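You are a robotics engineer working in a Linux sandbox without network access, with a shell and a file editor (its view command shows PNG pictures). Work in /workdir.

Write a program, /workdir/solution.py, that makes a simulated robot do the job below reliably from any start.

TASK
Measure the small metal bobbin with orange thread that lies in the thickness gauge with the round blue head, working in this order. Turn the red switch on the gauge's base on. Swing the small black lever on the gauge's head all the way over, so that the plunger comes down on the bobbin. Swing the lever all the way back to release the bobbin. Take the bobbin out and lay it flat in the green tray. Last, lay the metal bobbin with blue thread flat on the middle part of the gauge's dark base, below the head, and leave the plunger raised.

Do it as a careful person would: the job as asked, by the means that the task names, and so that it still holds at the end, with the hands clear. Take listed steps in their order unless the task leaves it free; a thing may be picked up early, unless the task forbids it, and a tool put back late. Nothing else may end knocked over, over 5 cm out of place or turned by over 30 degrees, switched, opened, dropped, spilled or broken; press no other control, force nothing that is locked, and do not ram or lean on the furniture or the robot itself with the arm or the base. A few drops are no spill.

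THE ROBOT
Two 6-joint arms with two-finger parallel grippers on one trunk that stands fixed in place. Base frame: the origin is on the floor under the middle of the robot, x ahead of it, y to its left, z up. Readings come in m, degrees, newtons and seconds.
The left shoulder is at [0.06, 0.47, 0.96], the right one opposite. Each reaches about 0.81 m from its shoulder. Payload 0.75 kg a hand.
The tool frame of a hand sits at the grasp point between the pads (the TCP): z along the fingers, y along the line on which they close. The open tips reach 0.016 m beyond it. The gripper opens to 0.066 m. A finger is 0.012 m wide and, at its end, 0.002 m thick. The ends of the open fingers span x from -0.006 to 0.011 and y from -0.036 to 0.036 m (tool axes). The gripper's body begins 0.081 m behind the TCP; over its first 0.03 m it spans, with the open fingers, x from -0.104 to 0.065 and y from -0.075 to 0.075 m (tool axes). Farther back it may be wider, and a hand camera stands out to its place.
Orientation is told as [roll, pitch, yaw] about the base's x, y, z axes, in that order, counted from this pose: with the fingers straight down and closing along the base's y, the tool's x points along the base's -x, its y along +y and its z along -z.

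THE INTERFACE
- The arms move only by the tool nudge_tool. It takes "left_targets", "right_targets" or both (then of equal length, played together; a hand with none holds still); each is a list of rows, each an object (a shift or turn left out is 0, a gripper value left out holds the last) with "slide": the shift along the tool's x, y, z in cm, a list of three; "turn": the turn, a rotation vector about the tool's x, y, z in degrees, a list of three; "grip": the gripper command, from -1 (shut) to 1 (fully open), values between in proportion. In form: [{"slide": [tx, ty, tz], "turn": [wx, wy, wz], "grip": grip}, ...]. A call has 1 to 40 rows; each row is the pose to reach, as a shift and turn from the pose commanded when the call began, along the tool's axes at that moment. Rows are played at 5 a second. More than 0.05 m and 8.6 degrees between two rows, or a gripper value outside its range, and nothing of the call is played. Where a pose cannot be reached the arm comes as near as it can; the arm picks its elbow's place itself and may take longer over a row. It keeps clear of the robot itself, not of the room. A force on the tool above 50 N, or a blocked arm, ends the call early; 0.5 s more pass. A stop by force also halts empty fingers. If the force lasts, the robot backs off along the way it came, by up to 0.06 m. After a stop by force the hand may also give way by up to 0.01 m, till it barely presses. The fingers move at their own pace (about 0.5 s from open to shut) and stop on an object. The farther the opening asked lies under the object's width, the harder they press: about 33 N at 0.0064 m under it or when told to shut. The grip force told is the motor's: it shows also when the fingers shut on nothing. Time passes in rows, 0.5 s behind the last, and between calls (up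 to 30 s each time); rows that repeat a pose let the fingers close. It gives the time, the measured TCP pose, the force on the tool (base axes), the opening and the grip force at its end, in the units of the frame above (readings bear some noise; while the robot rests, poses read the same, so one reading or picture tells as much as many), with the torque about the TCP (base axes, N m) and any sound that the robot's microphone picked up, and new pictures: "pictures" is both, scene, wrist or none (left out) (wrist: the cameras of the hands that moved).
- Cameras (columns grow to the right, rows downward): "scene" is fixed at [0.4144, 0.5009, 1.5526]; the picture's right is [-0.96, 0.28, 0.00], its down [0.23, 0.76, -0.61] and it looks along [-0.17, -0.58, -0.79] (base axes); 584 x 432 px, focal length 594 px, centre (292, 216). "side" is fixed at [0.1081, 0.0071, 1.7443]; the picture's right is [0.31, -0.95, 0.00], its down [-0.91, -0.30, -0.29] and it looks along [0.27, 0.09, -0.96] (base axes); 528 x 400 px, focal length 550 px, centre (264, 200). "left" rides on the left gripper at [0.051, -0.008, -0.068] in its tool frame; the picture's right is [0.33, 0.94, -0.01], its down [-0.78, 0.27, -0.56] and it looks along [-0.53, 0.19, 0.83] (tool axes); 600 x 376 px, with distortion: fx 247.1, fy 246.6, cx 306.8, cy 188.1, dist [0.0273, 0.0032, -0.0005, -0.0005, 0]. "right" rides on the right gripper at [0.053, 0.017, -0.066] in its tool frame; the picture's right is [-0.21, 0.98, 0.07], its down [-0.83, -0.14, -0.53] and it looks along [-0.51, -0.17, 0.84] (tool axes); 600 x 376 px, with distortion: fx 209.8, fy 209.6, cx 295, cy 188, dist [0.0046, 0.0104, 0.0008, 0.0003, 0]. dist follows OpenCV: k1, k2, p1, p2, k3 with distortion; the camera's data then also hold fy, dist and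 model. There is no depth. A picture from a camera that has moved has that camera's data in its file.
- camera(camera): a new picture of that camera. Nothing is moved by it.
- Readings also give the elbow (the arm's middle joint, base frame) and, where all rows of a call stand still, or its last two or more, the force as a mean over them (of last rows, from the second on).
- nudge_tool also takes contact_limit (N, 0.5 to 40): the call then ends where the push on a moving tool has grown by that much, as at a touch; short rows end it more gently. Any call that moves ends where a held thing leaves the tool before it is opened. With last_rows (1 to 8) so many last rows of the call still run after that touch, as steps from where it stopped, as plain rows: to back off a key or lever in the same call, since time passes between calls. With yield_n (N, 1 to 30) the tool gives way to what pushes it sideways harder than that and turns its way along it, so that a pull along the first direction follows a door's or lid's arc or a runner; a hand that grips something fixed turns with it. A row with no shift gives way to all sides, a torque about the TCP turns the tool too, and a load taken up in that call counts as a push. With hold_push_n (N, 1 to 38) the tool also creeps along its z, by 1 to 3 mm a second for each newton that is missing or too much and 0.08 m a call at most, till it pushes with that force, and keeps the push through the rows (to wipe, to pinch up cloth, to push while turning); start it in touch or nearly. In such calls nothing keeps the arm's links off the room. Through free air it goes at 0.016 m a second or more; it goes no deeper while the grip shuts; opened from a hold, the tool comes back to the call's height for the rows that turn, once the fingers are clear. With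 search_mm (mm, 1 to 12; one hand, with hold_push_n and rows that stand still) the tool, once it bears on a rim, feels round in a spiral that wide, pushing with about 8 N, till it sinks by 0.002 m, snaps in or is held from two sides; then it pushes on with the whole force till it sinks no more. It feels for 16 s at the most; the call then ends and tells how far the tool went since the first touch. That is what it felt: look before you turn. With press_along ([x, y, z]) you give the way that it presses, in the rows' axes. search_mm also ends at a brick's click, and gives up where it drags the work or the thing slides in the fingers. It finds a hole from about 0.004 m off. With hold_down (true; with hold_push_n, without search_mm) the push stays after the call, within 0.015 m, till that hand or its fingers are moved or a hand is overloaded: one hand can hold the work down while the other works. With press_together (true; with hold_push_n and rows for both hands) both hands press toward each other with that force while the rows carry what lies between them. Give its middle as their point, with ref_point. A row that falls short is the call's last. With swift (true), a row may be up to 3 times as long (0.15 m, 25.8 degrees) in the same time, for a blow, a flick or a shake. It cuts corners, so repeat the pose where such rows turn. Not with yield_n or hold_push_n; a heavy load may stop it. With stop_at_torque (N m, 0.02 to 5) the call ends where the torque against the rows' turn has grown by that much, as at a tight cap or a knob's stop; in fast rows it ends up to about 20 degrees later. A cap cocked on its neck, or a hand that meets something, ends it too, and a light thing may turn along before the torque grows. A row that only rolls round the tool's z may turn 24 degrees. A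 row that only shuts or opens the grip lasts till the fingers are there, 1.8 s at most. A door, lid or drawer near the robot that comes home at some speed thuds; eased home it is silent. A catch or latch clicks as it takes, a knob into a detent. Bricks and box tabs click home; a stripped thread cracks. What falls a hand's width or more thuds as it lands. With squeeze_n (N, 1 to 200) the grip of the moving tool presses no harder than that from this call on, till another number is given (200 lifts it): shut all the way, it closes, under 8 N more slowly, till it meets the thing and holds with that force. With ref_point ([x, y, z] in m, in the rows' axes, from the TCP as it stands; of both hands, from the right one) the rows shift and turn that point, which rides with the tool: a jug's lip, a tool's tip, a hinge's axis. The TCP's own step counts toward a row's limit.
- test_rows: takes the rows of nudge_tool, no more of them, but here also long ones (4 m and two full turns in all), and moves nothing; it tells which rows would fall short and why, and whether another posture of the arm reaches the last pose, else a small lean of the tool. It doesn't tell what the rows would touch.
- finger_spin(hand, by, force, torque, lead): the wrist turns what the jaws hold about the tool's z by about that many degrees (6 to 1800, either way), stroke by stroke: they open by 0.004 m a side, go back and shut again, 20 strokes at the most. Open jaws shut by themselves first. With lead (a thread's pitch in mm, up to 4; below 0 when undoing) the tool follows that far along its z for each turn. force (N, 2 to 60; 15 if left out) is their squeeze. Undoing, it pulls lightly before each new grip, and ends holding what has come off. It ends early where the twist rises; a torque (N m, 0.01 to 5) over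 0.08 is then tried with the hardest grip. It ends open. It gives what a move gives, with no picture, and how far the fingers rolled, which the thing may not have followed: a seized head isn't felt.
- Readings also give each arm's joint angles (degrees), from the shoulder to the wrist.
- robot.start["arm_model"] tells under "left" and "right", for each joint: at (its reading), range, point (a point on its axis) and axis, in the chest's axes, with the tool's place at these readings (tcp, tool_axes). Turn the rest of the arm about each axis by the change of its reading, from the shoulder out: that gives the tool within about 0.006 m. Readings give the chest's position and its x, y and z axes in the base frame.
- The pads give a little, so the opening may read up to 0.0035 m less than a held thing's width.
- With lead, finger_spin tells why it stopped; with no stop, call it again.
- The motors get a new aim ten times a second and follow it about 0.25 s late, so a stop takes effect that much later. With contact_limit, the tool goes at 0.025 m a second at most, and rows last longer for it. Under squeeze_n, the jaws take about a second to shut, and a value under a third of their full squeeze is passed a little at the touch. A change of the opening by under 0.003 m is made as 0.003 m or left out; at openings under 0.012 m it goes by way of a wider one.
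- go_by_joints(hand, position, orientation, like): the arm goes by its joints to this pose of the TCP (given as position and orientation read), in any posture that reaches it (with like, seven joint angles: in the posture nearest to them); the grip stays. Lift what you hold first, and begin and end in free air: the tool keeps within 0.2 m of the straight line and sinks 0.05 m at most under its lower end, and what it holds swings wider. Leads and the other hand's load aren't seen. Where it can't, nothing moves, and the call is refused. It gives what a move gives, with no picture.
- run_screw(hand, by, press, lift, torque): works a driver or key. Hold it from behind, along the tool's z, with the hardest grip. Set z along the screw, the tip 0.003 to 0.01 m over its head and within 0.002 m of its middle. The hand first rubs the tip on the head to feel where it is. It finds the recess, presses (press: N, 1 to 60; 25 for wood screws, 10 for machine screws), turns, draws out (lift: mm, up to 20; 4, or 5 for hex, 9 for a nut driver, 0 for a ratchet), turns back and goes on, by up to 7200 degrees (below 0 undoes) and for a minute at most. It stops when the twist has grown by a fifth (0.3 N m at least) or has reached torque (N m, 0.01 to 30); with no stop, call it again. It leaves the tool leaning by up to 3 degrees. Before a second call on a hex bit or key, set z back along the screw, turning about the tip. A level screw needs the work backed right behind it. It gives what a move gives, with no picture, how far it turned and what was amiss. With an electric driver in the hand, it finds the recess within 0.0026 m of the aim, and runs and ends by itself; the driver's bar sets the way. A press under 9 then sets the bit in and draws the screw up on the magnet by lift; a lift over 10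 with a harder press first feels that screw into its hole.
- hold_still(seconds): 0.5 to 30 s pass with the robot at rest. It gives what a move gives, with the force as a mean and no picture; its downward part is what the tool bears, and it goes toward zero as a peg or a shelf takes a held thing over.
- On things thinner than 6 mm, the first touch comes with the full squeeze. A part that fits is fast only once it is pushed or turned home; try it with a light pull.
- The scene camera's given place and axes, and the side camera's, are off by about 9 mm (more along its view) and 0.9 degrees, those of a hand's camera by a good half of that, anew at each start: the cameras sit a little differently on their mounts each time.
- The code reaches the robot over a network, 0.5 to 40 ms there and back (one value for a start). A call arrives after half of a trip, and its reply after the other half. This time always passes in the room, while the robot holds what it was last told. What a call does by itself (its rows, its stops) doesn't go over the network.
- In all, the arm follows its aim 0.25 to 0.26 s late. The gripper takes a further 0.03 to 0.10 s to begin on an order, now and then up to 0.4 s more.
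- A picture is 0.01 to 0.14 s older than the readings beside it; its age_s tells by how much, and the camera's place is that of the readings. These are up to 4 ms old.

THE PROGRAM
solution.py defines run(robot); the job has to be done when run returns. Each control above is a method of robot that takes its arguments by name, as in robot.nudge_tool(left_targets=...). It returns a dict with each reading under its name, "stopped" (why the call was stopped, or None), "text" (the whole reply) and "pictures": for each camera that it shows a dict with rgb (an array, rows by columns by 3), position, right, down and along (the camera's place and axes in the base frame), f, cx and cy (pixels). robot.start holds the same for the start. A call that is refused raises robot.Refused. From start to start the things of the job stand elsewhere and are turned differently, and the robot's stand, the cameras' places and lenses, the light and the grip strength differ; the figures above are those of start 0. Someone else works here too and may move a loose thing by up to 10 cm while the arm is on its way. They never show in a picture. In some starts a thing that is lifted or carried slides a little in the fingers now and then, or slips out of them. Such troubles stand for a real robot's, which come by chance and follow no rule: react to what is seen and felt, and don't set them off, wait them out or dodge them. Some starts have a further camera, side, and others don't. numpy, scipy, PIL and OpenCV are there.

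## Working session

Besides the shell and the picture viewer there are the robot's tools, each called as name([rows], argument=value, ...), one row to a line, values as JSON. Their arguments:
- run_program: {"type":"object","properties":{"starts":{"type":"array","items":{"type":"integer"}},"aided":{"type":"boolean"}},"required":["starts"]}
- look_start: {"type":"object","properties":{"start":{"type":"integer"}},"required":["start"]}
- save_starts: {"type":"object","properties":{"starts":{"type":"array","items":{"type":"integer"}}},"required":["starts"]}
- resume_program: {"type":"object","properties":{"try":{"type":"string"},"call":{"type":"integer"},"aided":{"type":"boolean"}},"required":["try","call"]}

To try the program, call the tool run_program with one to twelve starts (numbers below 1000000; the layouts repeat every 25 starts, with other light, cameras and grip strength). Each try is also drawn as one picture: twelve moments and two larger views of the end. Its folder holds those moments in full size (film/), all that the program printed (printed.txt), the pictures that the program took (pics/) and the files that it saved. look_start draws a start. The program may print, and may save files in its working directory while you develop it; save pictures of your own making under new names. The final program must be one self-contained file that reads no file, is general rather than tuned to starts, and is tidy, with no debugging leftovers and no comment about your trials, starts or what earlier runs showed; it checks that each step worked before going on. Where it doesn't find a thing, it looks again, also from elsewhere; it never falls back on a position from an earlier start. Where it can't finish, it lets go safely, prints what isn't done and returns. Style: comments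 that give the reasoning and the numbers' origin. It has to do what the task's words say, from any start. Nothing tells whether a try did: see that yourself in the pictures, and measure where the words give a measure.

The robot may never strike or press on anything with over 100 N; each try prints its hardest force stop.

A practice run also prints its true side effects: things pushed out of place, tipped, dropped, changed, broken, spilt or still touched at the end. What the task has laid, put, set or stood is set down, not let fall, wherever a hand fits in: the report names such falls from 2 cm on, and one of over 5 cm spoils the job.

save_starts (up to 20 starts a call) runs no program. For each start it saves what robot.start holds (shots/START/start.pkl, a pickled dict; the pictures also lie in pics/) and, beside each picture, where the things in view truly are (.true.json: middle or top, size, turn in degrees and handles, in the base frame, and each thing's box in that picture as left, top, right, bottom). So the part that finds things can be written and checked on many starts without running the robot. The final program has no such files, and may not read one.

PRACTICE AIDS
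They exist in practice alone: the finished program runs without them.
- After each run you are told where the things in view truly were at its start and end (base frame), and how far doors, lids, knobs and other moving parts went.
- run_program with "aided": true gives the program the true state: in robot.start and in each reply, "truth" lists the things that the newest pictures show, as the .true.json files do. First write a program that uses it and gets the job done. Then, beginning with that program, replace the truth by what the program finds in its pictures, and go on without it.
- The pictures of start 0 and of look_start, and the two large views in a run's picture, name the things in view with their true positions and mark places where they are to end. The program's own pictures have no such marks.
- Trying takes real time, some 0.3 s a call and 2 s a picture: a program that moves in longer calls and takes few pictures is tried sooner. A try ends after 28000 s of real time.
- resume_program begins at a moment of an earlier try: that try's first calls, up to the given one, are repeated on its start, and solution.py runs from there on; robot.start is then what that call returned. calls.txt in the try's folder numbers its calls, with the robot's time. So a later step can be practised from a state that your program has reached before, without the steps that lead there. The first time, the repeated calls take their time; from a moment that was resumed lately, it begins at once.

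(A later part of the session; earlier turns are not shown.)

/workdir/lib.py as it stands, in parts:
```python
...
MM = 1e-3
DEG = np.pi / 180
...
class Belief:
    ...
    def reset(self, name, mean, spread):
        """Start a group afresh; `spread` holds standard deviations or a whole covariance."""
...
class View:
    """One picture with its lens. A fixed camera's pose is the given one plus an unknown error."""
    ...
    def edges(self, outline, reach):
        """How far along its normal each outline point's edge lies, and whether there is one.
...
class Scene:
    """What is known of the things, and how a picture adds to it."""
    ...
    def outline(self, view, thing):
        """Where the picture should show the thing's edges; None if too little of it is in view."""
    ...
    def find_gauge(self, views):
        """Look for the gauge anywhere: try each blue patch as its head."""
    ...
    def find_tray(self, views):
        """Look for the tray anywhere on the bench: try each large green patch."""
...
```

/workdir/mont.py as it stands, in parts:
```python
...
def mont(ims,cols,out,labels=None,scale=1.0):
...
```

```bash
cd /workdir && cat src/b_vision.py
```

```text
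# --------------------------------------------------------------------------------- the filter

class Belief:
    """Mean and covariance of all unknowns, in named groups."""

    def __init__(self):
        self.mean = np.zeros(0)
        self.cov = np.zeros((0, 0))
        self.index = {}

    def __getitem__(self, name):
        return self.mean[self.index[name]]

    def reset(self, name, mean, spread):
        """Start a group afresh; `spread` holds standard deviations or a whole covariance."""
        if name not in self.index:
            self.index[name] = len(self.mean) + np.arange(len(spread))
            self.mean = np.pad(self.mean, (0, len(spread)))
            self.cov = np.pad(self.cov, (0, len(spread)))
        at = self.index[name]
        self.mean[at] = mean
        self.cov[at, :] = self.cov[:, at] = 0
        self.cov[np.ix_(at, at)] = spread if np.ndim(spread) == 2 else np.diag(np.square(spread))

    def loosen(self, name, spread, keep=1.0):
        """Let a group drift by `spread`, keeping that share of its value."""
        at = self.index[name]
        self.mean[at] *= keep
        self.cov[at, :] *= keep
        self.cov[:, at] *= keep
        self.cov[at, at] += np.square(spread)

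    def save(self):
        return self.mean.copy(), self.cov.copy(), dict(self.index)

    def restore(self, saved):
        self.mean, self.cov, self.index = saved[0].copy(), saved[1].copy(), dict(saved[2])


# ----------------------------------------------------------------------------------- pictures

def camera_pose(picture):
    axes = np.array([picture["right"], picture["down"], picture["along"]], float).T
    return np.array(picture["position"], float), Rotation.from_matrix(axes).as_matrix()


def sample(image, pixels):
    """The image's values at a two-dimensional array of (column, row) places."""
    pixels = pixels.astype(np.float32)
    return cv2.remap(image, pixels[..., 0], pixels[..., 1], cv2.INTER_LINEAR,
                     borderMode=cv2.BORDER_REPLICATE)


def cue_step(difference, cues):
    """How well differences of log colour (inside less outside) bear out the points' cues."""
    return np.where(cues.any(axis=-1), (difference * cues).sum(axis=-1),
                    np.linalg.norm(difference, axis=-1))


def peaks(image, spacing, least, count):
    """(column, row) of the highest local maxima of an image."""
    top = cv2.dilate(image, np.ones((2 * spacing + 1,) * 2, np.uint8))
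    rows, columns = np.nonzero((image >= top) & (image > least))
    order = np.argsort(-image[rows, columns])[:count]
    return np.c_[columns[order], rows[order]]


class View:
    """One picture with its lens. A fixed camera's pose is the given one plus an unknown error."""

    def __init__(self, belief, name, picture):
        self.belief = belief
        self.name = name
        self.unknowns = [f"{name} camera"]
        self.given_pose = camera_pose(picture)
        self.fingers = []
        self.rgb = np.asarray(picture["rgb"], np.float32)
        self.log = np.log(self.rgb + 15)  # the offset keeps the grain of dark pixels small
        self.focal = np.array([picture["f"], picture.get("fy", picture["f"])])
        self.centre = np.array([picture["cx"], picture["cy"]]) - 0.5
        self.distortion = np.array(picture.get("dist", np.zeros(5)), float)
        self.blurs = {}

    def pose(self):
        place, axes = self.given_pose
        error = self.belief[f"{self.name} camera"]
        return place + axes @ error[:3], axes @ rotation(error[3:])

    def lens(self, flat):
        """Pixels of directions (x / z, y / z), by OpenCV's model."""
        x, y = flat[..., 0], flat[..., 1]
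        k1, k2, p1, p2, k3 = self.distortion
        r2 = np.minimum(x * x + y * y, 4)  # the polynomial holds only within the picture
        gain = 1 + r2 * (k1 + r2 * (k2 + r2 * k3))
        bent = np.stack([x * gain + 2 * p1 * x * y + p2 * (r2 + 2 * x * x),
                         y * gain + p1 * (r2 + 2 * y * y) + 2 * p2 * x * y], axis=-1)
        return bent * self.focal + self.centre

    def project(self, points):
        place, axes = self.pose()
        local = (points - place) @ axes
        return self.lens(np.clip(local[..., :2] / np.maximum(local[..., 2:], MM), -20, 20))

    def on_level(self, pixel, height):
        """Where a pixel's line of sight meets a level plane; None if it does not, nearby."""
        flat = (pixel - self.centre) / self.focal
        for _ in range(6):
            flat = flat + 0.8 * (pixel - self.lens(flat)) / self.focal
        place, axes = self.pose()
        ray = axes @ np.append(flat, 1)
        depth = (height - place[2]) / (ray[2] + 1e-9)
        return place + depth * ray if 0.03 < depth < 2.5 else None

    def shows(self, pixels, border=4):
        limit = np.array(self.rgb.shape[1::-1]) - 1 - border
        return np.all((pixels > border) & (pixels < limit), axis=-1)

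    def blurred(self, width):
        if width not in self.blurs:
            self.blurs[width] = cv2.GaussianBlur(self.log, (0, 0), width / 2)
        return self.blurs[width]

    def contrast(self, pixels, outline, width):
        """For each trial placing of an outline, how much of it lies on the right kind of edge."""
        image, across = self.blurred(width), width * outline.normals
        difference = sample(image, pixels - across) - sample(image, pixels + across)
        return np.clip(cue_step(difference, outline.cues), -0.5, 0.5).mean(axis=1)

    def edges(self, outline, reach):
        """How far along its normal each outline point's edge lies, and whether there is one.

        The colour cue chooses among the edges in reach; the steepest change places it finely.
        """
        offsets = np.arange(-reach - 3, reach + 3.1, 0.5)
        lines = outline.pixels[:, None] + offsets[:, None] * outline.normals[:, None]
        along = (outline.normals[:, ::-1] * (1, -1))[:, None]
        colours = sum(sample(self.rgb, lines + shift * along) for shift in (-1, 0, 1)) / 3
        slope = cv2.blur(np.linalg.norm(np.gradient(colours, axis=1), axis=2), (3, 1))
        logs = np.log(colours + 15)
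        difference = (logs[:, :-10] + logs[:, 2:-8] - logs[:, 8:-2] - logs[:, 10:]) / 2
        step = cue_step(difference, outline.cues[:, None])
        offsets, before, here, after = offsets[5:-5], slope[:, 4:-6], slope[:, 5:-5], slope[:, 6:-4]
        merit = (here >= after) * (here > before) * (step > 0.2) * step * np.sqrt(here)
        merit = merit * np.exp(-0.7 * (offsets / reach) ** 2)
        best = np.arange(len(merit)), merit.argmax(axis=1)
        curve = np.minimum(before[best] - 2 * here[best] + after[best], -1e-6)
        fine = np.clip(0.25 * (before[best] - after[best]) / curve, -0.5, 0.5)
        return offsets[best[1]] + fine, merit[best] > 0


class HandView(View):
    """A hand camera's picture: its pose follows from the joints, and the fingers are in it."""

    def __init__(self, arm, picture):
        super().__init__(arm.belief, arm.name, picture)
        self.arm = arm
        self.unknowns = arm.unknowns
        self.joints = arm.joints_of_camera(self.given_pose)
        self.fingers = finger_parts(arm.opening)

    def hand_pose(self):
        return self.arm.true_pose(self.joints)

    def pose(self):
        place, axes = self.hand_pose()
        offset, turn = self.arm.camera_mount()
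        return place + axes @ offset, axes @ turn


class Outline:
    """The visible points on a thing's outline: in its own frame and in the picture."""

    def __init__(self, pieces):
        self.points, self.pixels, self.normals, self.cues, self.parts = (
            np.concatenate(column) for column in zip(*pieces))

    def __len__(self):
        return len(self.points)


class Solids:
    """Convex parts placed in the base frame, for distances and lines of sight."""

    def __init__(self, placed_parts):
        self.names, planes = [], []
        for part, (origin, axes, size) in placed_parts:
            if part.planes is not None:
                normals = part.planes[:, :3] @ axes.T
                planes.append(np.c_[normals, size * part.planes[:, 3] - normals @ origin])
                self.names.append(part.name)
        self.names = np.array(self.names)
        self.starts = np.cumsum([0] + [len(group) for group in planes[:-1]])
        self.planes = np.vstack(planes).astype(np.float32)

    def above_planes(self, points):
        return self.planes[:, :3] @ points.T.astype(np.float32) + self.planes[:, 3:]

    def distances(self, points):
        """Solids by points: the height over the farthest face, never more than the distance."""
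        return np.maximum.reduceat(self.above_planes(points), self.starts)

    def hide(self, eye, points, margin, but=()):
        """Which points lie behind a solid grown by `margin`, as seen from the eye."""
        near, far = self.above_planes(eye[None]) - margin, self.above_planes(points) - margin
        crossing = near / np.where(near == far, -1e-9, near - far)
        enters = np.maximum.reduceat(np.where(far < near, crossing, 0), self.starts)
        leaves = np.minimum.reduceat(np.where(far < near, 1, crossing), self.starts)
        blocked = np.maximum(enters, 0) < np.minimum(leaves, 1)
        return blocked[~np.isin(self.names, but)].any(axis=0)


def silhouette(view, part, frame):
    """Points every few pixels round a convex part's outline, with their outward normals."""
    origin, axes, size = frame
    eye, eye_axes = view.pose()
    local = (origin + size * part.points @ axes.T - eye) @ eye_axes
    ahead = local[:, 2] > 15 * MM
    if ahead.sum() < 3:
        return np.zeros((0, 3)), np.zeros((0, 2))
    corners, depth = part.points[ahead], local[ahead, 2]
    flat = local[ahead, :2] / depth[:, None] * view.focal
    first = cv2.convexHull(flat.astype(np.float32), returnPoints=False)[:, 0]
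    second = np.roll(first, -1)
    sides = flat[second] - flat[first]
    spans = np.linalg.norm(sides, axis=1) + 1e-9
    ends = np.cumsum(spans)
    stations = np.linspace(0, ends[-1], max(10, int(ends[-1] / 2.5)), endpoint=False)
    side = np.searchsorted(ends, stations, side="right")
    share = 1 - (ends[side] - stations) / spans[side]
    a, b = first[side], second[side]
    share = share * depth[a] / (share * depth[a] + (1 - share) * depth[b])  # undo the perspective
    points = corners[a] + share[:, None] * (corners[b] - corners[a])
    normals = (sides / spans[:, None])[side, ::-1] * (1, -1)
    real = points[:, 2] > part.true_above
    return points[real], normals[real]


# ---------------------------------------------------------------------------------- the scene

class Scene:
    """What is known of the things, and how a picture adds to it."""

    def __init__(self):
        self.belief = Belief()
        self.random = np.random.default_rng(0)
        self.parts = {"gauge": GAUGE, "switch": SWITCH, "lever": LEVER, "tray": TRAY + TRAY_OUTLINE,
                      "orange": bobbin_parts("orange"), "blue": bobbin_parts("blue")}
        self.located = set()
        self.rests_at = {}  # for each bobbin the level of what it lies on, in the gauge's frame
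        self.belief.reset("switch", SWITCH_OFF, [5 * DEG])
        self.belief.reset("lever", LEVER_BACK, [5 * DEG])

    @property
    def size(self):
        return self.belief["gauge"][4]

    @property
    def heading(self):
        return self.belief["gauge"][3]

    def from_gauge(self, point):
        return self.belief["gauge"][:3] + self.size * rot_z(self.heading) @ point

    def height(self, level):
        return self.belief["gauge"][2] + self.size * level

    def frame(self, thing, view=None):
        """(origin, axes, size) of a thing in the base frame."""
        if thing == "fingers":
            return *view.hand_pose(), 1.0
        state, axes = self.belief[thing], rot_z(self.heading)
        if thing == "gauge":
            origin = state[:3]
        elif thing == "switch":
            origin, axes = self.from_gauge(SWITCH_PIVOT), axes @ rot_z(state[0])
        elif thing == "lever":
            origin, axes = self.from_gauge(LEVER_PIVOT), axes @ rot_y(state[0])
        elif thing == "tray":
            origin, axes = np.append(state[:2], self.height(BENCH_LEVEL)), rot_z(state[2])
        else:
            origin = np.append(state[:2], self.height(self.rests_at[thing] + BOBBIN_HEIGHT / 2))
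        return origin, axes, self.size

    def within(self, thing, points):
        """Points of the base frame in a thing's own frame, at size 1."""
        origin, axes, size = self.frame(thing)
        return (points - origin) @ axes / size

    def placed_parts(self, things, view=None):
        placed = []
        for thing in sorted(things):
            frame = self.frame(thing, view)
            parts = view.fingers if thing == "fingers" else self.parts[thing]
            placed += [(part, frame) for part in parts]
        return placed

    def sight_blockers(self, view):
        return Solids(self.placed_parts(self.located | ({"fingers"} if view.fingers else set()),
                                        view))

    def pixels(self, view, thing, points):
        origin, axes, size = self.frame(thing, view)
        return view.project(origin + size * points @ axes.T)

    def outline(self, view, thing):
        """Where the picture should show the thing's edges; None if too little of it is in view."""
        eye = view.pose()[0]
        blockers = None if thing == "fingers" else self.sight_blockers(view)
        pieces = []
        for part, (origin, axes, size) in self.placed_parts([thing], view):
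            if part.cue is None:
                continue
            points, normals = silhouette(view, part, (origin, axes, size))
            placed = origin + size * points @ axes.T
            pixels = view.project(placed)
            keep = np.flatnonzero(view.shows(pixels))
            keep = keep[::len(keep) // 100 + 1]
            if len(keep) and blockers:
                two_pixels = min(2 * length(placed[keep[0]] - eye) / view.focal[0], 2.5 * MM)
                own = [part.name, part.painted_on or part.name]
                keep = keep[~blockers.hide(eye, placed[keep], two_pixels, but=own)]
            if len(keep) >= 4:
                pieces.append((points[keep], pixels[keep], normals[keep],
                               np.tile(part.cue, (len(keep), 1)), np.full(len(keep), part.name)))
        return Outline(pieces) if sum(len(piece[0]) for piece in pieces) >= 10 else None

    def likeness(self, view, thing, width):
        """A quick score for the thing lying just where it is believed to."""
        outline = self.outline(view, thing)
        if outline is None:
            return 0.0
        return view.contrast(outline.pixels[None], outline, width)[0] * np.sqrt(len(outline))

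    def sensitivity(self, view, thing, outline, at):
        """How the outline's pixels move with each unknown: points by 2 by unknowns."""
        columns = []
        for i in at:
            value = self.belief.mean[i]
            self.belief.mean[i] += 1e-5
            columns.append((self.pixels(view, thing, outline.points) - outline.pixels) / 1e-5)
            self.belief.mean[i] = value
        return np.stack(columns, axis=-1)

    def rough_step(self, view, outline, slopes, cov):
        """The change of the unknowns, within their spread, that lays the outline on the picture.

        Random trials are narrowed down round by round, on an ever sharper picture.
        """
        values, vectors = np.linalg.eigh(cov)
        root = vectors * np.sqrt(np.maximum(values, 0))
        _, shifts, ways = np.linalg.svd(slopes.reshape(-1, len(cov)) @ root, full_matrices=False)
        shifts = shifts / np.sqrt(len(outline))
        if shifts[0] < 1.5:
            return np.zeros(len(cov))
        modes = root @ ways[shifts > 0.5].T
        moves = slopes @ modes
        best, spread = np.zeros(modes.shape[1]), np.full(modes.shape[1], 1.3)
        extent = np.ptp(outline.pixels, axis=0).min()
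        for width in (6, 4, 3, 2):
            trials = best + spread * self.random.standard_normal((250 * len(best), len(best)))
            trials[0] = best
            pixels = outline.pixels + np.moveaxis(moves @ trials.T, -1, 0)
            score = view.contrast(pixels, outline, int(np.clip(extent / 10, 2, width)))
            leaders = trials[np.argsort(0.002 * (trials ** 2).sum(axis=1) - score)[:20]]
            best, spread = leaders[0], leaders.std(axis=0) + 0.1 * spread
        return modes @ best

    def fit(self, view, thing, needed=0.6):
        """Update the belief from the thing's outline in a picture.

        Gives the share of the outline that was found, or None if the thing is out of view.
        Under the `needed` share the belief stays as it was.
        """
        belief = self.belief
        outline = self.outline(view, thing)
        if outline is None:
            return None
        names = [f"{view.name} camera"] if thing == "fingers" else view.unknowns + ["gauge", thing]
        at = np.unique(np.concatenate([belief.index[name] for name in names]))
        prior, cov = belief.mean.copy(), belief.cov[np.ix_(at, at)]
        slopes = self.sensitivity(view, thing, outline, at)
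        belief.mean[at] += self.rough_step(view, outline, slopes, cov)
        for reach in (5, 3, 2):
            outline = self.outline(view, thing)
            if outline is None:
                belief.mean = prior
                return None
            slopes = np.einsum("nk,nkj->nj", outline.normals,
                               self.sensitivity(view, thing, outline, at))
            miss, found = view.edges(outline, reach)
            surprise = miss + slopes @ (belief.mean - prior)[at]
            # An edge is good to half a pixel, but neighbours err alike: a part counts as 12 points.
            _, part, counts = np.unique(outline.parts, return_inverse=True, return_counts=True)
            trust = found * np.minimum(1, 12 / counts[part]) / 0.5 ** 2
            for _ in range(4):
                weighted = slopes.T * trust / (1 + (miss / (0.45 * reach)) ** 2) ** 2
                information = weighted @ slopes
                gain = belief.cov[:, at] @ np.linalg.inv(np.eye(len(at)) + information @ cov)
                change = gain @ weighted @ surprise
                miss = surprise - slopes @ change[at]
            belief.mean = prior + change
        hits = found & (np.abs(miss) < 1.2)
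        share = float(np.average(hits, weights=np.minimum(1, 40 / counts[part])))
        if share < needed:
            belief.mean = prior
        else:
            shrunk = belief.cov - gain @ information @ belief.cov[at]
            belief.cov = (shrunk + shrunk.T) / 2
        return share

    def fit_best(self, views, thing, guesses, needed):
        """Fit the thing from each guess (view, mean, spread); keep what the pictures bear out."""
        start, best, best_support = self.belief.save(), None, 0.0
        for first, mean, spread in guesses:
            self.belief.reset(thing, mean, spread)
            support = self.fit(first, thing, needed) or 0.0
            if support >= needed:
                shares = [self.fit(view, thing, needed) for view in views if view is not first]
                support += sum(share for share in shares if share and share >= needed)
                if support > best_support:
                    best, best_support = self.belief.save(), support
            self.belief.restore(start)
        if best:
            self.belief.restore(best)
        return best is not None

    def most_alike(self, thing, guesses, width, count):
        """The guesses (view, mean, spread) that look best at a glance."""
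        start, scores = self.belief.save(), []
        for view, mean, spread in guesses:
            self.belief.reset(thing, mean, spread)
            scores.append(self.likeness(view, thing, width))
        self.belief.restore(start)
        return [guesses[i] for i in np.argsort(scores)[::-1][:count]]

    def find_gauge(self, views):
        """Look for the gauge anywhere: try each blue patch as its head."""
        # One picture does not tell size from distance. As a first guess, a workbench is about
        # 0.8 m high times the size of the workplace; further pictures measure both.
        base_top = 0.8 - BENCH_LEVEL
        with_size = 0.04 * np.array([0, 0, base_top, 0, 1])
        guesses = []
        for view in views:
            red, green, blue = np.moveaxis(view.blurred(2), -1, 0)
            patches = ((blue - red > 0.25) & (green - red > 0.1) & (blue - green > -0.05))
            for pixel in peaks(cv2.GaussianBlur(patches.astype(np.float32), (0, 0), 7), 8, 0.2, 8):
                for size in (0.93, 1.0, 1.07):
                    head = view.on_level(pixel, size * (base_top + HEAD_CENTRE[2]))
                    if head is None or head[0] < 0.1 or length(head[:2]) > 1.4:
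                        continue
                    sight = head - view.pose()[0]
                    sight *= 0.04 * (base_top + HEAD_CENTRE[2]) / min(sight[2], -0.1)
                    linked = with_size + (sight[0], sight[1], 0, 0, 0)
                    spread = np.outer(linked, linked) + np.diag(
                        np.square([0.01, 0.01, 0.012, 12 * DEG, 0.005]))
                    guesses += [(view, (*head[:2], size * base_top, heading * DEG, size), spread)
                                for heading in range(-80, 81, 20)]
        self.located |= {"gauge", "switch", "lever"}
        if not self.fit_best(views, "gauge", self.most_alike("gauge", guesses, 6, 6), 0.6):
            self.located -= {"gauge", "switch", "lever"}
        return "gauge" in self.located

    def find_tray(self, views):
        """Look for the tray anywhere on the bench: try each large green patch."""
        guesses = []
        for view in views:
            red, green, blue = np.moveaxis(view.blurred(2), -1, 0)
            patches = ((green - red > 0.3) & (green - blue > 0.15)).astype(np.uint8)
            _, _, stats, centres = cv2.connectedComponentsWithStats(patches)
            for area, pixel in zip(stats[1:, cv2.CC_STAT_AREA], centres[1:]):
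                middle = view.on_level(pixel, self.height(BENCH_LEVEL + TRAY_HEIGHT / 2))
                if middle is None or length(middle - self.frame("gauge")[0]) > 0.8:
                    continue
                if area * (length(middle - view.pose()[0]) / view.focal[0]) ** 2 > 0.07 ** 2:
                    guesses += [(view, (*middle[:2], turn * DEG), (0.02, 0.02, 10 * DEG))
                                for turn in range(0, 180, 15)]
        self.located.add("tray")
        if not self.fit_best(views, "tray", self.most_alike("tray", guesses, 8, 4), 0.45):
            self.located.discard("tray")
        return "tray" in self.located

    def read_angle(self, view, thing, ends):
        """The angle of the switch or lever, tried over its whole travel; None if not seen."""
        guesses = [(view, angle, [6 * DEG]) for angle in np.linspace(*ends, 19)]
        if not self.fit_best([view], thing, self.most_alike(thing, guesses, 2, 2), 0.5):
            return None
        return float(self.belief[thing][0])
```

```bash
cd /workdir && cat src/c_arm.py; cat t_find.py tab.py mont.py
```

```text
# ------------------------------------------------------------------------------------ the arms

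TOOL_ON_WRIST = np.array([[0.0, 0, 1], [0, 1, 0], [-1, 0, 0]])  # fingers along the forearm
FULL_OPENING = 0.066
PARKED = np.array([0, -40, 105, 0, 110, 0]) * DEG  # folded up over the robot's own deck
STRAIGHT_WRIST = 9 * DEG  # within this the two roll joints line up and a pose does not fix them
# What the model of an arm's errors leaves over; it changes gradually with the posture.
WOBBLE = np.array([0.6 * MM] * 3 + [0.15 * DEG] * 3)


class Arm:
    """One arm: its kinematics, the errors of its readings, and moves that allow for friction.

    Joints: waist, shoulder, elbow, forearm roll, wrist pitch, wrist roll, as the motors read them.
    """

    def __init__(self, robot, name, belief):
        self.robot, self.name, self.belief = robot, name, belief
        start = robot.start
        model = start["arm_model"][name]
        points = np.array(model["point"])
        self.sense = np.sign(model["axis"][0][2])  # the left arm's waist and rolls are mirrored
        self.shoulder = points[1] + start["chest position"]
        self.upper, self.fore = length(points[3] - points[1]), length(points[5] - points[3])
        self.hand = length(model["tcp"] - points[5])
        elbow = rot_z(-self.sense * model["at"][0] * DEG) @ (points[3] - points[1])
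        self.crook = np.arctan2(elbow[0], elbow[2]) - model["at"][1] * DEG
        self.limits = np.delete(model["range"], 2, axis=0).T * DEG  # the third entry is no joint

        # Spreads as found by comparing read poses with poses seen against the gauge.
        spreads = {"camera": [4 * MM] * 3 + [0.35 * DEG] * 3,
                   "zeros": np.array([0.6, 0.5, 0.6, 2, 2, 2.5]) * DEG,
                   "flex": [0.5 * DEG] * 2,
                   "shift": [5 * MM] * 3,
                   "tip": [0.8 * MM] * 3,
                   "wobble": WOBBLE}
        self.unknowns = [f"{name} {kind}" for kind in spreads]
        for unknown, spread in zip(self.unknowns, spreads.values()):
            belief.reset(unknown, 0, spread)

        self.joints = self.opening = None
        self.note(start)
        place, axes = self.read_pose(self.joints)
        eye, eye_axes = camera_pose(start["pictures"][name])
        self.given_mount = axes.T @ (eye - place), axes.T @ eye_axes
        self.last_look = self.joints
        self.command = None  # the joints last asked for; None while that is not known
        self.lag_trim = np.zeros((2, 6))

    # Kinematics

    def read_pose(self, joints):
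        """The TCP's pose as the robot would read it at these joints."""
        waist = rot_z(self.sense * joints[0])
        forearm = waist @ rot_y(joints[1] + joints[2] - np.pi / 2)
        axes = (forearm @ rot_x(self.sense * joints[3]) @ rot_y(joints[4])
                @ rot_x(self.sense * joints[5]) @ TOOL_ON_WRIST)
        return self.elbow(joints) + self.fore * forearm[:, 0] + self.hand * axes[:, 2], axes

    def elbow(self, joints):
        upper_arm = rot_z(self.sense * joints[0]) @ rot_y(joints[1] + self.crook)
        return self.shoulder + self.upper * upper_arm[:, 2]

    def read_joints(self, pose, near, wrist_side=None):
        """Joints that read as this TCP pose, elbow up; out of reach, the arm is stretched."""
        place, axes = pose
        wrist = place - self.hand * axes[:, 2] - self.shoulder
        bearing, out, span = np.arctan2(wrist[1], wrist[0]), length(wrist[:2]), length(wrist)
        cosine = (self.upper ** 2 + span ** 2 - self.fore ** 2) / (2 * self.upper * span)
        lean = np.arctan2(out, wrist[2]) - np.arccos(min(cosine, 1))
        dip = np.arctan2(self.upper * np.cos(lean) - wrist[2], out - self.upper * np.sin(lean))
        rest = (rot_z(bearing) @ rot_y(dip)).T @ axes @ TOOL_ON_WRIST.T
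        choices = [np.array([self.sense * bearing, lean - self.crook,
                             dip - lean + self.crook + np.pi / 2,
                             self.sense * np.arctan2(side * rest[1, 0], -side * rest[2, 0]),
                             side * np.arccos(np.clip(rest[0, 0], -1, 1)),
                             self.sense * np.arctan2(side * rest[0, 1], side * rest[0, 2])])
                   for side in ([wrist_side] if wrist_side else [1, -1])]
        return min(choices, key=lambda joints: np.abs(joints - near).sum())

    def joint_errors(self, joints):
        """True less read joint angles: wrong zeros, and the wrist bending under the hand."""
        dip = joints[1] + joints[2] - np.pi / 2
        roll, pitch = joints[3], joints[4]
        loads = (np.cos(dip) * np.sin(roll) * np.sin(pitch),
                 np.cos(dip) * np.cos(roll) * np.cos(pitch) - np.sin(dip) * np.sin(pitch))
        errors = self.belief[f"{self.name} zeros"]
        errors[3:5] += self.belief[f"{self.name} flex"] * loads
        return errors

    def true_pose(self, joints):
        """Where the fingertips really are when the motors read these joints."""
        place, axes = self.read_pose(joints + self.joint_errors(joints))
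        wobble = self.belief[f"{self.name} wobble"]
        place = place + axes @ (TIP + self.belief[f"{self.name} tip"])
        return place + self.belief[f"{self.name} shift"] + wobble[:3], rotation(wobble[3:]) @ axes

    def joints_for(self, pose, near, wrist_side=None):
        """The inverse of true_pose."""
        wobble = self.belief[f"{self.name} wobble"]
        axes = rotation(-wobble[3:]) @ pose[1]
        place = pose[0] - self.belief[f"{self.name} shift"] - wobble[:3]
        place = place - axes @ (TIP + self.belief[f"{self.name} tip"])
        joints = self.read_joints((place, axes), near, wrist_side)
        return joints - self.joint_errors(joints - self.joint_errors(joints))

    def leeway(self, joints):
        """The least angle left to a joint's end or to a nearly straight elbow."""
        return min((joints - self.limits[0]).min(), (self.limits[1] - joints).min(),
                   joints[2] - self.crook - 12 * DEG)

    def pose(self):
        return self.true_pose(self.joints)

    def camera_mount(self):
        """The hand camera's place (from the fingertips) and axes, in the tool's axes."""
        error = self.belief[f"{self.name} camera"]
        return self.given_mount[0] + error[:3] - TIP, self.given_mount[1] @ rotation(error[3:])

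    def joints_of_camera(self, pose):
        """Joints from a picture's camera data, which carry more digits than the readings."""
        axes = pose[1] @ self.given_mount[1].T
        return self.near_told((pose[0] - axes @ self.given_mount[0], axes), self.joints)

    def near_told(self, pose, told):
        """Joints for a read pose; at a straight wrist or elbow the told ones are the better."""
        joints = self.read_joints(pose, told)
        return joints if np.abs(joints - told).max() < 2 * DEG else told

    # Readings

    def note(self, reply):
        turn = Rotation.from_euler("xyz", reply[f"{self.name}_orientation"], degrees=True)
        pose = np.array(reply[f"{self.name}_position"]), turn.as_matrix() @ FINGERS_DOWN
        self.joints = self.near_told(pose, np.delete(reply[f"{self.name}_joint angles"], 2) * DEG)
        self.opening = reply[f"{self.name}_grip_width"]

    def picture(self):
        keep = np.exp(-length(self.joints - self.last_look) - 0.03)
        self.belief.loosen(f"{self.name} wobble", WOBBLE * np.sqrt(1 - keep ** 2), keep)
        self.last_look = self.joints
        return HandView(self, self.robot.camera(camera=self.name)["pictures"][self.name])

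    # Moves

    def lags(self, joints):
        """Reading less command of each joint at rest, after rising (row 0) or falling (row 1).

        Weight and friction both grow with the level reach of upper arm, forearm and hand; the
        factors (degrees, and degrees per metre) are a least-squares fit to moves in free air.
        """
        outward = rot_z(self.sense * joints[0])[:, 0]
        upper = self.upper * np.sin(joints[1] + self.crook)
        fore = self.fore * np.sin(joints[1] + joints[2])
        hand = outward @ self.read_pose(joints)[1] @ (-0.02, 0, 0.1)
        rising = [-0.15, 0.04 + 1.9 * upper - 0.7 * fore + 1.3 * hand,
                  -0.36 + 1.1 * fore + 0.4 * hand, -0.15, -0.24, -0.2]
        falling = [0.15, 0.21 + 5.1 * upper + 4.5 * fore + 3.7 * hand,
                   0.39 + 1.3 * fore + 3.1 * hand, 0.15, 0.24, 0.2]
        return np.array([rising, falling]) * DEG + self.lag_trim

    def command_joints(self, command):
        """Give a command outright; rows only tell changes from the last one."""
        place, axes = self.read_pose(command)
        angles = Rotation.from_matrix(axes @ FINGERS_DOWN).as_euler("xyz", degrees=True)
        reply = self.robot.go_by_joints(hand=self.name, position=place.tolist(),
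                                        orientation=angles.tolist(),
                                        like=np.insert(command / DEG, 2, 0).tolist())
        self.finish(reply, command)

    def ensure_command(self):
        """At the start and after a stop the commanded pose is not known: hold the present one."""
        if self.command is None:
            self.command_joints(self.joints - self.lags(self.joints).mean(axis=0))

    def finish(self, reply, command):
        self.note(reply)
        self.command = command
        # No sag or friction leaves the tool 5 cm from its command.
        astray = length(self.read_pose(self.joints)[0] - self.read_pose(command)[0]) > 0.05
        if reply["stopped"] or astray or "short" in reply["text"]:
            self.command = None
            raise Setback(f"the {self.name} arm was held up ({reply['stopped'] or 'fell short'})")

    def send(self, commands, opening=None, **options):
        """Play joint commands as rows; `opening` is one width or one for each row."""
        widths = None if opening is None else np.broadcast_to(opening, len(commands))
        for first in range(0, len(commands), 40):
            batch = commands[first:first + 40]
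            origin, frame = self.read_pose(self.command)
            rows = [{"slide": (100 * frame.T @ (place - origin)).tolist(),
                     "turn": (rotation_vector(frame.T @ axes) / DEG).tolist()}
                    for place, axes in map(self.read_pose, batch)]
            if widths is not None:
                for row, width in zip(rows, widths[first:]):
                    row["grip"] = float(np.clip(2 * width / FULL_OPENING - 1, -1, 1))
            reply = self.robot.nudge_tool(**{f"{self.name}_targets": rows}, **options)
            self.finish(reply, batch[-1])

    def play(self, path):
        """Make the readings follow a path of joints, one a row, by leading each with its lag."""
        self.ensure_command()
        previous = turned_at = self.joints
        lag = self.joints - self.command
        rising = np.zeros(6, bool)
        moving = np.zeros(6, bool)
        commands = []
        for joints in path:
            step = joints - previous
            turning = (np.abs(step) > 0.02 * DEG) & (~moving | (rising != (step > 0)))
            rising, moving = np.where(turning, step > 0, rising), moving | turning
            turned_at = np.where(turning, previous, turned_at)
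            lag = np.where(moving, np.where(rising, *self.lags(joints)), lag)
            if turning[1:3].any():
                # Shoulder and elbow stick over 1 to 2 degrees: take that up before going on.
                commands.append(previous - lag)
            commands.append(joints - lag)
            previous = joints
        self.send(commands + commands[-1:])
        self.learn_lags(rising, moving, np.abs(self.joints - turned_at) > 0.15 * DEG)

    def learn_lags(self, rising, asked, moved):
        """Trim the lags by what the last move showed; a joint that stuck needs more lead."""
        surplus = self.joints - self.command - np.where(rising, *self.lags(self.joints))
        telling = asked & (moved | (rising == (surplus < 0)))
        # The light joints scatter from move to move, so one move says less about them.
        change = surplus * (0.4, 0.9, 0.8, 0.25, 0.4, 0.25)
        self.lag_trim += np.array([rising, ~rising]) * telling * change
        self.lag_trim = np.clip(self.lag_trim, -0.6 * DEG, 0.6 * DEG)

    def line(self, poses, step, turn):
        """Joints along straight lines of the fingertips through the poses."""
        path, joints, (place, axes) = [], self.joints, self.pose()
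        for goal, goal_axes in poses:
            twist = rotation_vector(goal_axes @ axes.T)
            count = int(max(length(goal - place) / step, length(twist) / turn)) + 1
            for share in np.arange(1, count + 1) / count:
                pose = place + share * (goal - place), rotation(share * twist) @ axes
                before, joints = joints, self.joints_for(pose, joints)
                if self.leeway(joints) < 0 or np.abs(joints - before).max() > 40 * DEG:
                    raise Setback(f"the {self.name} arm cannot follow the line")
                path.append(joints)
            place, axes = goal, goal_axes
        return path

    def follow(self, *poses, step=6 * MM, turn=2 * DEG):
        """Go slowly through the poses: at 3 cm/s the joints' unequal delays cost under 2 mm."""
        self.play(self.line(poses, step, turn))

    def push(self, *poses, step=3 * MM, turn=2 * DEG):
        """Follow poses in touch with something, whose resistance is not the joints' friction."""
        trim = self.lag_trim.copy()
        self.follow(*poses, step=step, turn=turn)
        self.lag_trim = trim

    def settle(self, pose, tolerance=0.9 * MM):
        """Correct the fingertips' place a few times; each move scatters by about a millimetre."""
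        for _ in range(5):
            if length(self.pose()[0] - pose[0]) < tolerance:
                break
            self.follow(pose)

    def swing(self, corners):
        """Go through free air along straight lines in joint space, easing in at the end."""
        path, joints = [], self.joints
        for corner in corners:
            change = np.abs(corner - joints)
            # Bounds on the tool's turn and shift that keep a row within 8.6 degrees and 5 cm.
            count = int(max(change.sum() / (6 * DEG), change[:3].sum() / (2.5 * DEG))) + 1
            path += list(np.linspace(joints, corner, count + 1)[1:])
            joints = corner
        last_but_one = path[-2] if len(path) > 1 else self.joints
        path[-1:] = [last_but_one + share * (joints - last_but_one) for share in (0.6, 0.9, 1)]
        runs = [list(run) for straight, run in
                itertools.groupby(path, lambda joints: abs(joints[4]) < STRAIGHT_WRIST)
                if not straight]
        for run in runs:
            if run[0] is not path[0] or abs(self.joints[4]) < STRAIGHT_WRIST:
                self.command_joints(run[0] - self.lags(run[0]).mean(axis=0))
            self.play(run)

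    def grip(self, opening, force=200):
        """Move the fingers alone and wait for them; they press with `force` (N) at most."""
        self.ensure_command()
        self.send([self.command] * (3 if force == 200 else 6), opening, squeeze_n=force)
import sys,time,pickle
from lib import *
from tab import truth,gauge_truth
np.set_printoptions(precision=1,suppress=True,linewidth=200)
class R: pass
cams=sys.argv[1].split(',')
for s in eval(sys.argv[2]):
    r=R(); r.start=st=pickle.load(open(f'shots/{s}/start.pkl','rb')); sc=Scene(); t0=time.time()
    views=[]
    for c in cams:
        if c not in st['pictures']: continue
        sc.belief.reset(f'{c} camera',0,[6*MM,6*MM,10*MM]+[.6*DEG]*3); views.append(View(sc.belief,c,st['pictures'][c]))
    ok=sc.find_gauge(views); o,yaw,k=gauge_truth(s)
    if not ok: print(s,'FAIL'); continue
    g=sc.belief['gauge']; sv=sc.belief.save(); sh=[sc.fit(v,'gauge',2) for v in views]; t1=time.time()
    ok=sc.find_tray(views); T=truth(s)['green work tray']
    print(s,(g[:3]-o)*1000,round((g[3]-yaw)/DEG,1),round(100*(g[4]/k-1),1),[x and round(x,2) for x in sh],'tray',ok and ((sc.belief['tray'][:2]-T['top'][:2])*1000,round((sc.belief['tray'][2]/DEG-T['yaw']+90)%180-90)),ok and [round(sc.fit(v,'tray',2) or 0,2) for v in views],round(t1-t0,1),round(time.time()-t1,1))
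import json,glob,pickle,sys,os,numpy as np
def truth(s):
    T={}
    for f in sorted(glob.glob(f'shots/{s}/pics/*.true.json')):
        for t in json.load(open(f))['things']:
            k=t['name']
            if k=='bobbin':
                k+=str(t['centre'])
            T[k]=t
    return T
if __name__=='__main__':
  np.set_printoptions(precision=3,suppress=True,linewidth=200)
  for s in sorted(int(x) for x in os.listdir('shots')):
    T=truth(s); st=pickle.load(open(f'shots/{s}/start.pkl','rb'))
    a=T.get('thickness gauge anvil'); 
    if a is None: print(s,'no anvil',list(T)); continue
    o=np.array(a['top']); 
    bs=[np.array(t['centre']) for k,t in T.items() if k.startswith('bobbin[')]
    bs=[b for b in bs if 0.03<np.linalg.norm(b-o)<0.3 and b[2]<o[2]-0.022]
    tr=T.get('green work tray')
    print(s,'side' if 'side' in st['pictures'] else '----','anv',o,a['yaw']+90,a['size'][1],'tray',tr and tr['top'][:2],'bob',*[b[:2] for b in bs],'L',np.array(st['left_position']),'R',np.array(st['right_position']),'cam',st['pictures']['scene']['position'].round(2))
def gauge_truth(s):
    T=truth(s); a=T['thickness gauge anvil']; o=np.array(a['top']); lv=T['thickness gauge lift lever']
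    y=np.radians(a['yaw']+90); R=np.array([[np.cos(y),-np.sin(y),0],[np.sin(y),np.cos(y),0],[0,0,1]])
    A=[.145,.08,.09,.1806]; B=[lv['pivot'][2]-o[2],*a['size'],lv['handles'][0][2]-o[2]]
    if 'thickness gauge' in T: A+=[.12,.15,.23]; B+=T['thickness gauge']['size']
    k=np.dot(A,B)/np.dot(A,A)
    return o-R@[0,.008*k,0],y,k
import sys,cv2,numpy as np
def mont(ims,cols,out,labels=None,scale=1.0):
    ims=[cv2.resize(i,None,fx=scale,fy=scale,interpolation=cv2.INTER_AREA if scale<1 else cv2.INTER_CUBIC) for i in ims]
    h=max(i.shape[0] for i in ims);w=max(i.shape[1] for i in ims)
    rows=(len(ims)+cols-1)//cols
    M=np.zeros((rows*h,cols*w,3),np.uint8)
    for k,i in enumerate(ims):
        r,c=divmod(k,cols)
        M[r*h:r*h+i.shape[0],c*w:c*w+i.shape[1]]=i
        if labels: cv2.putText(M,str(labels[k]),(c*w+4,r*h+16),0,0.5,(0,255,255),1)
    cv2.imwrite(out,M)
```

View /workdir/start0/pics/000_scene.png

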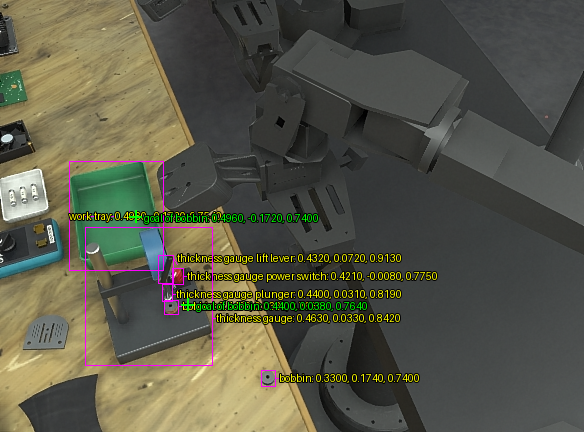

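```bash
cd /workdir && ls runs/003_start6/pics runs/004_start6/pics | head -80; ls pics
```

```text
runs/003_start6/pics:
000_left.json
000_left.png
000_right.json
000_right.png
000_scene.json
000_scene.png
000_side.json
000_side.png
002_right.json
002_right.png
003_right.json
003_right.png
004_right.json
004_right.png
009_right.json
009_right.png
011_right.json
011_right.png
014_right.json
014_right.png
015_scene.json
015_scene.png
018_right.json
018_right.png
021_right.json
021_right.png
022_scene.json
022_scene.png
026_left.json
026_left.png
028_left.json
028_left.png
030_left.json
030_left.png
033_left.json
033_left.png
035_left.json
035_left.png

runs/004_start6/pics:
000_left.json
000_left.png
000_right.json
000_right.png
000_scene.json
000_scene.png
000_side.json
000_side.png
005_right.json
005_right.png
023_right.json
023_right.png
025_right.json
025_right.png
026_right.json
026_right.png
028_right.json
028_right.png
046_right.json
046_right.png
048_right.json
048_right.png
049_right.json
049_right.png
051_right.json
051_right.png
070_right.json
070_right.png
072_right.json
072_right.png
073_right.json
073_right.png
075_right.json
075_right.png
093_right.json
093_right.png
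101_left.json
101_left.png
119_left.json
m1.jpg
m2.jpg
```

```bash
cd /workdir && export OMP_NUM_THREADS=1 && python3 -c "
import cv2,glob
from mont import mont
fs=sorted(glob.glob('runs/003_start6/pics/0*_right.png'))[1:]+sorted(glob.glob('runs/003_start6/pics/0*_left.png'))[1:]
fs=fs[:12]
mont([cv2.imread(f) for f in fs],3,'pics/m1.jpg',[f[-14:] for f in fs],1.0)
"
```

```text
(no output)
```

View /workdir/pics/m1.jpg

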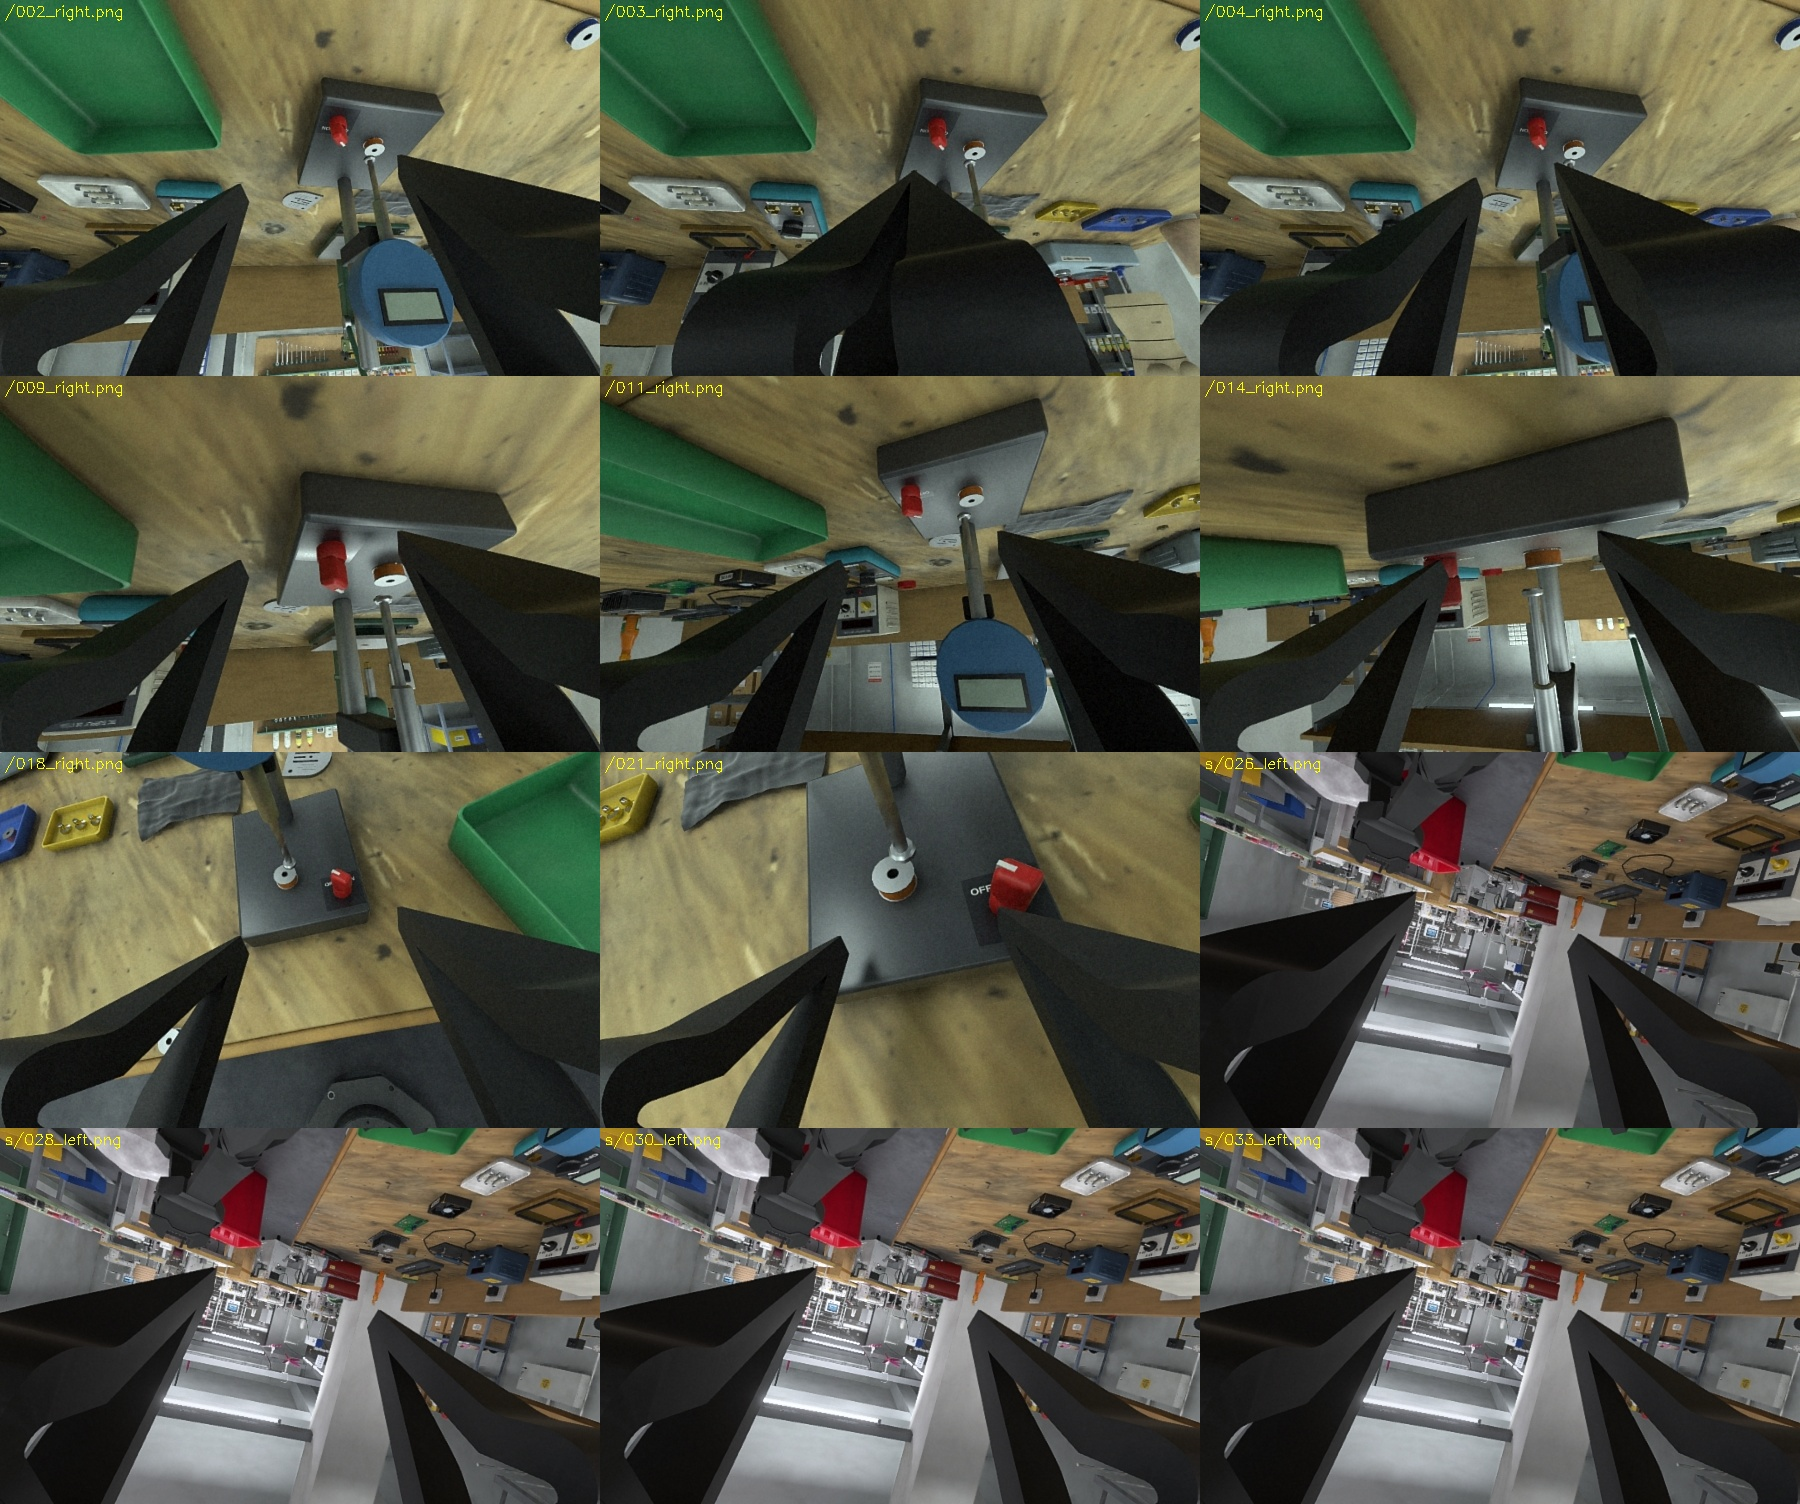

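```bash
cd /workdir && export OMP_NUM_THREADS=1 && cat > dbg.py <<'EOF'
import cv2,numpy as np
def overlay(sc,view,things,scale=4,crop=True,margin=15,size=None):
    im=cv2.cvtColor(view.rgb.astype(np.uint8),cv2.COLOR_RGB2BGR)
    im=(255*(im/255.)**0.7).astype(np.uint8)
    big=cv2.resize(im,None,fx=scale,fy=scale,interpolation=cv2.INTER_CUBIC)
    allp=[];info={}
    for t in things:
        o=sc.outline(view,t)
        if o is None: continue
        miss,found=view.edges(o,2)
        hit=found&(abs(miss)<1.2)
        for p,h,f in zip(o.pixels,hit,found):
            q=((p+0.5)*scale-0.5)
            cv2.circle(big,(int(q[0]*16),int(q[1]*16)),16 if scale>1.5 else 8,(0,255,0) if h else ((0,255,255) if f else (0,0,255)),-1,cv2.LINE_AA,4)
        allp.append(o.pixels)
        for n in np.unique(o.parts): info[str(n)]=(int((o.parts==n).sum()),round(float(hit[o.parts==n].mean()),2))
    if crop and allp:
        P=np.vstack(allp); lo=np.maximum(P.min(0)-margin,0)*scale; hi=(P.max(0)+margin)*scale
        big=big[int(lo[1]):int(hi[1]),int(lo[0]):int(hi[0])]
    if size:
        f=size/max(big.shape[:2]); big=cv2.resize(big,None,fx=f,fy=f,interpolation=cv2.INTER_AREA)
    return big,info
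EOF
cat > t_ov.py <<'EOF'
import sys,time,pickle
from lib import *
from tab import truth,gauge_truth
from dbg import overlay
from mont import mont
np.set_printoptions(precision=1,suppress=True,linewidth=200)
ims=[];lab=[]
for s in eval(sys.argv[1]):
    st=pickle.load(open(f'shots/{s}/start.pkl','rb')); sc=Scene()
    views=[]
    for c in ['scene','side']:
        sc.belief.reset(f'{c} camera',0,[6*MM,6*MM,10*MM]+[.6*DEG]*3); views.append(View(sc.belief,c,st['pictures'][c]))
    ok=sc.find_gauge(views); sc.find_tray(views)
    for v in views:
      for t in ['gauge','tray']:
        im,info=overlay(sc,v,[t],size=450); ims.append(im); lab.append(f'{s} {v.name}'); print(s,v.name,info)
mont(ims,4,'pics/m1.jpg',lab)
EOF
python3 t_ov.py '[0,2,8,13]'
```

```text
0 scene {'base': (46, 0.0), 'column': (50, 0.0), 'head': (31, 0.0)}
0 scene {'tray': (60, 0.85)}
0 side {'base': (47, 0.83), 'column': (21, 0.14), 'display': (21, 0.9), 'head': (46, 0.98)}
0 side {'tray': (67, 0.0)}
2 scene {'base': (51, 0.18), 'column': (52, 0.0), 'display': (13, 0.08), 'head': (27, 0.41)}
2 scene {'tray': (53, 0.94)}
2 side {'base': (47, 1.0), 'column': (18, 0.11), 'display': (20, 0.2), 'head': (32, 1.0)}
2 side {'tray': (70, 0.89)}
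8 scene {'base': (48, 1.0), 'column': (26, 0.19), 'display': (24, 0.96), 'head': (53, 0.92)}
8 scene {'tray': (72, 0.14)}
8 side {'base': (71, 1.0), 'column': (57, 0.23), 'display': (14, 0.93), 'head': (33, 0.97)}
8 side {'tray': (86, 0.93)}
13 scene {'base': (73, 0.25), 'column': (32, 0.0), 'display': (18, 0.06), 'head': (23, 0.17)}
13 scene {'tray': (54, 0.94)}
13 side {'base': (45, 0.69), 'column': (18, 0.28), 'display': (19, 0.42), 'head': (39, 0.77)}
13 side {'tray': (66, 0.44)}
```

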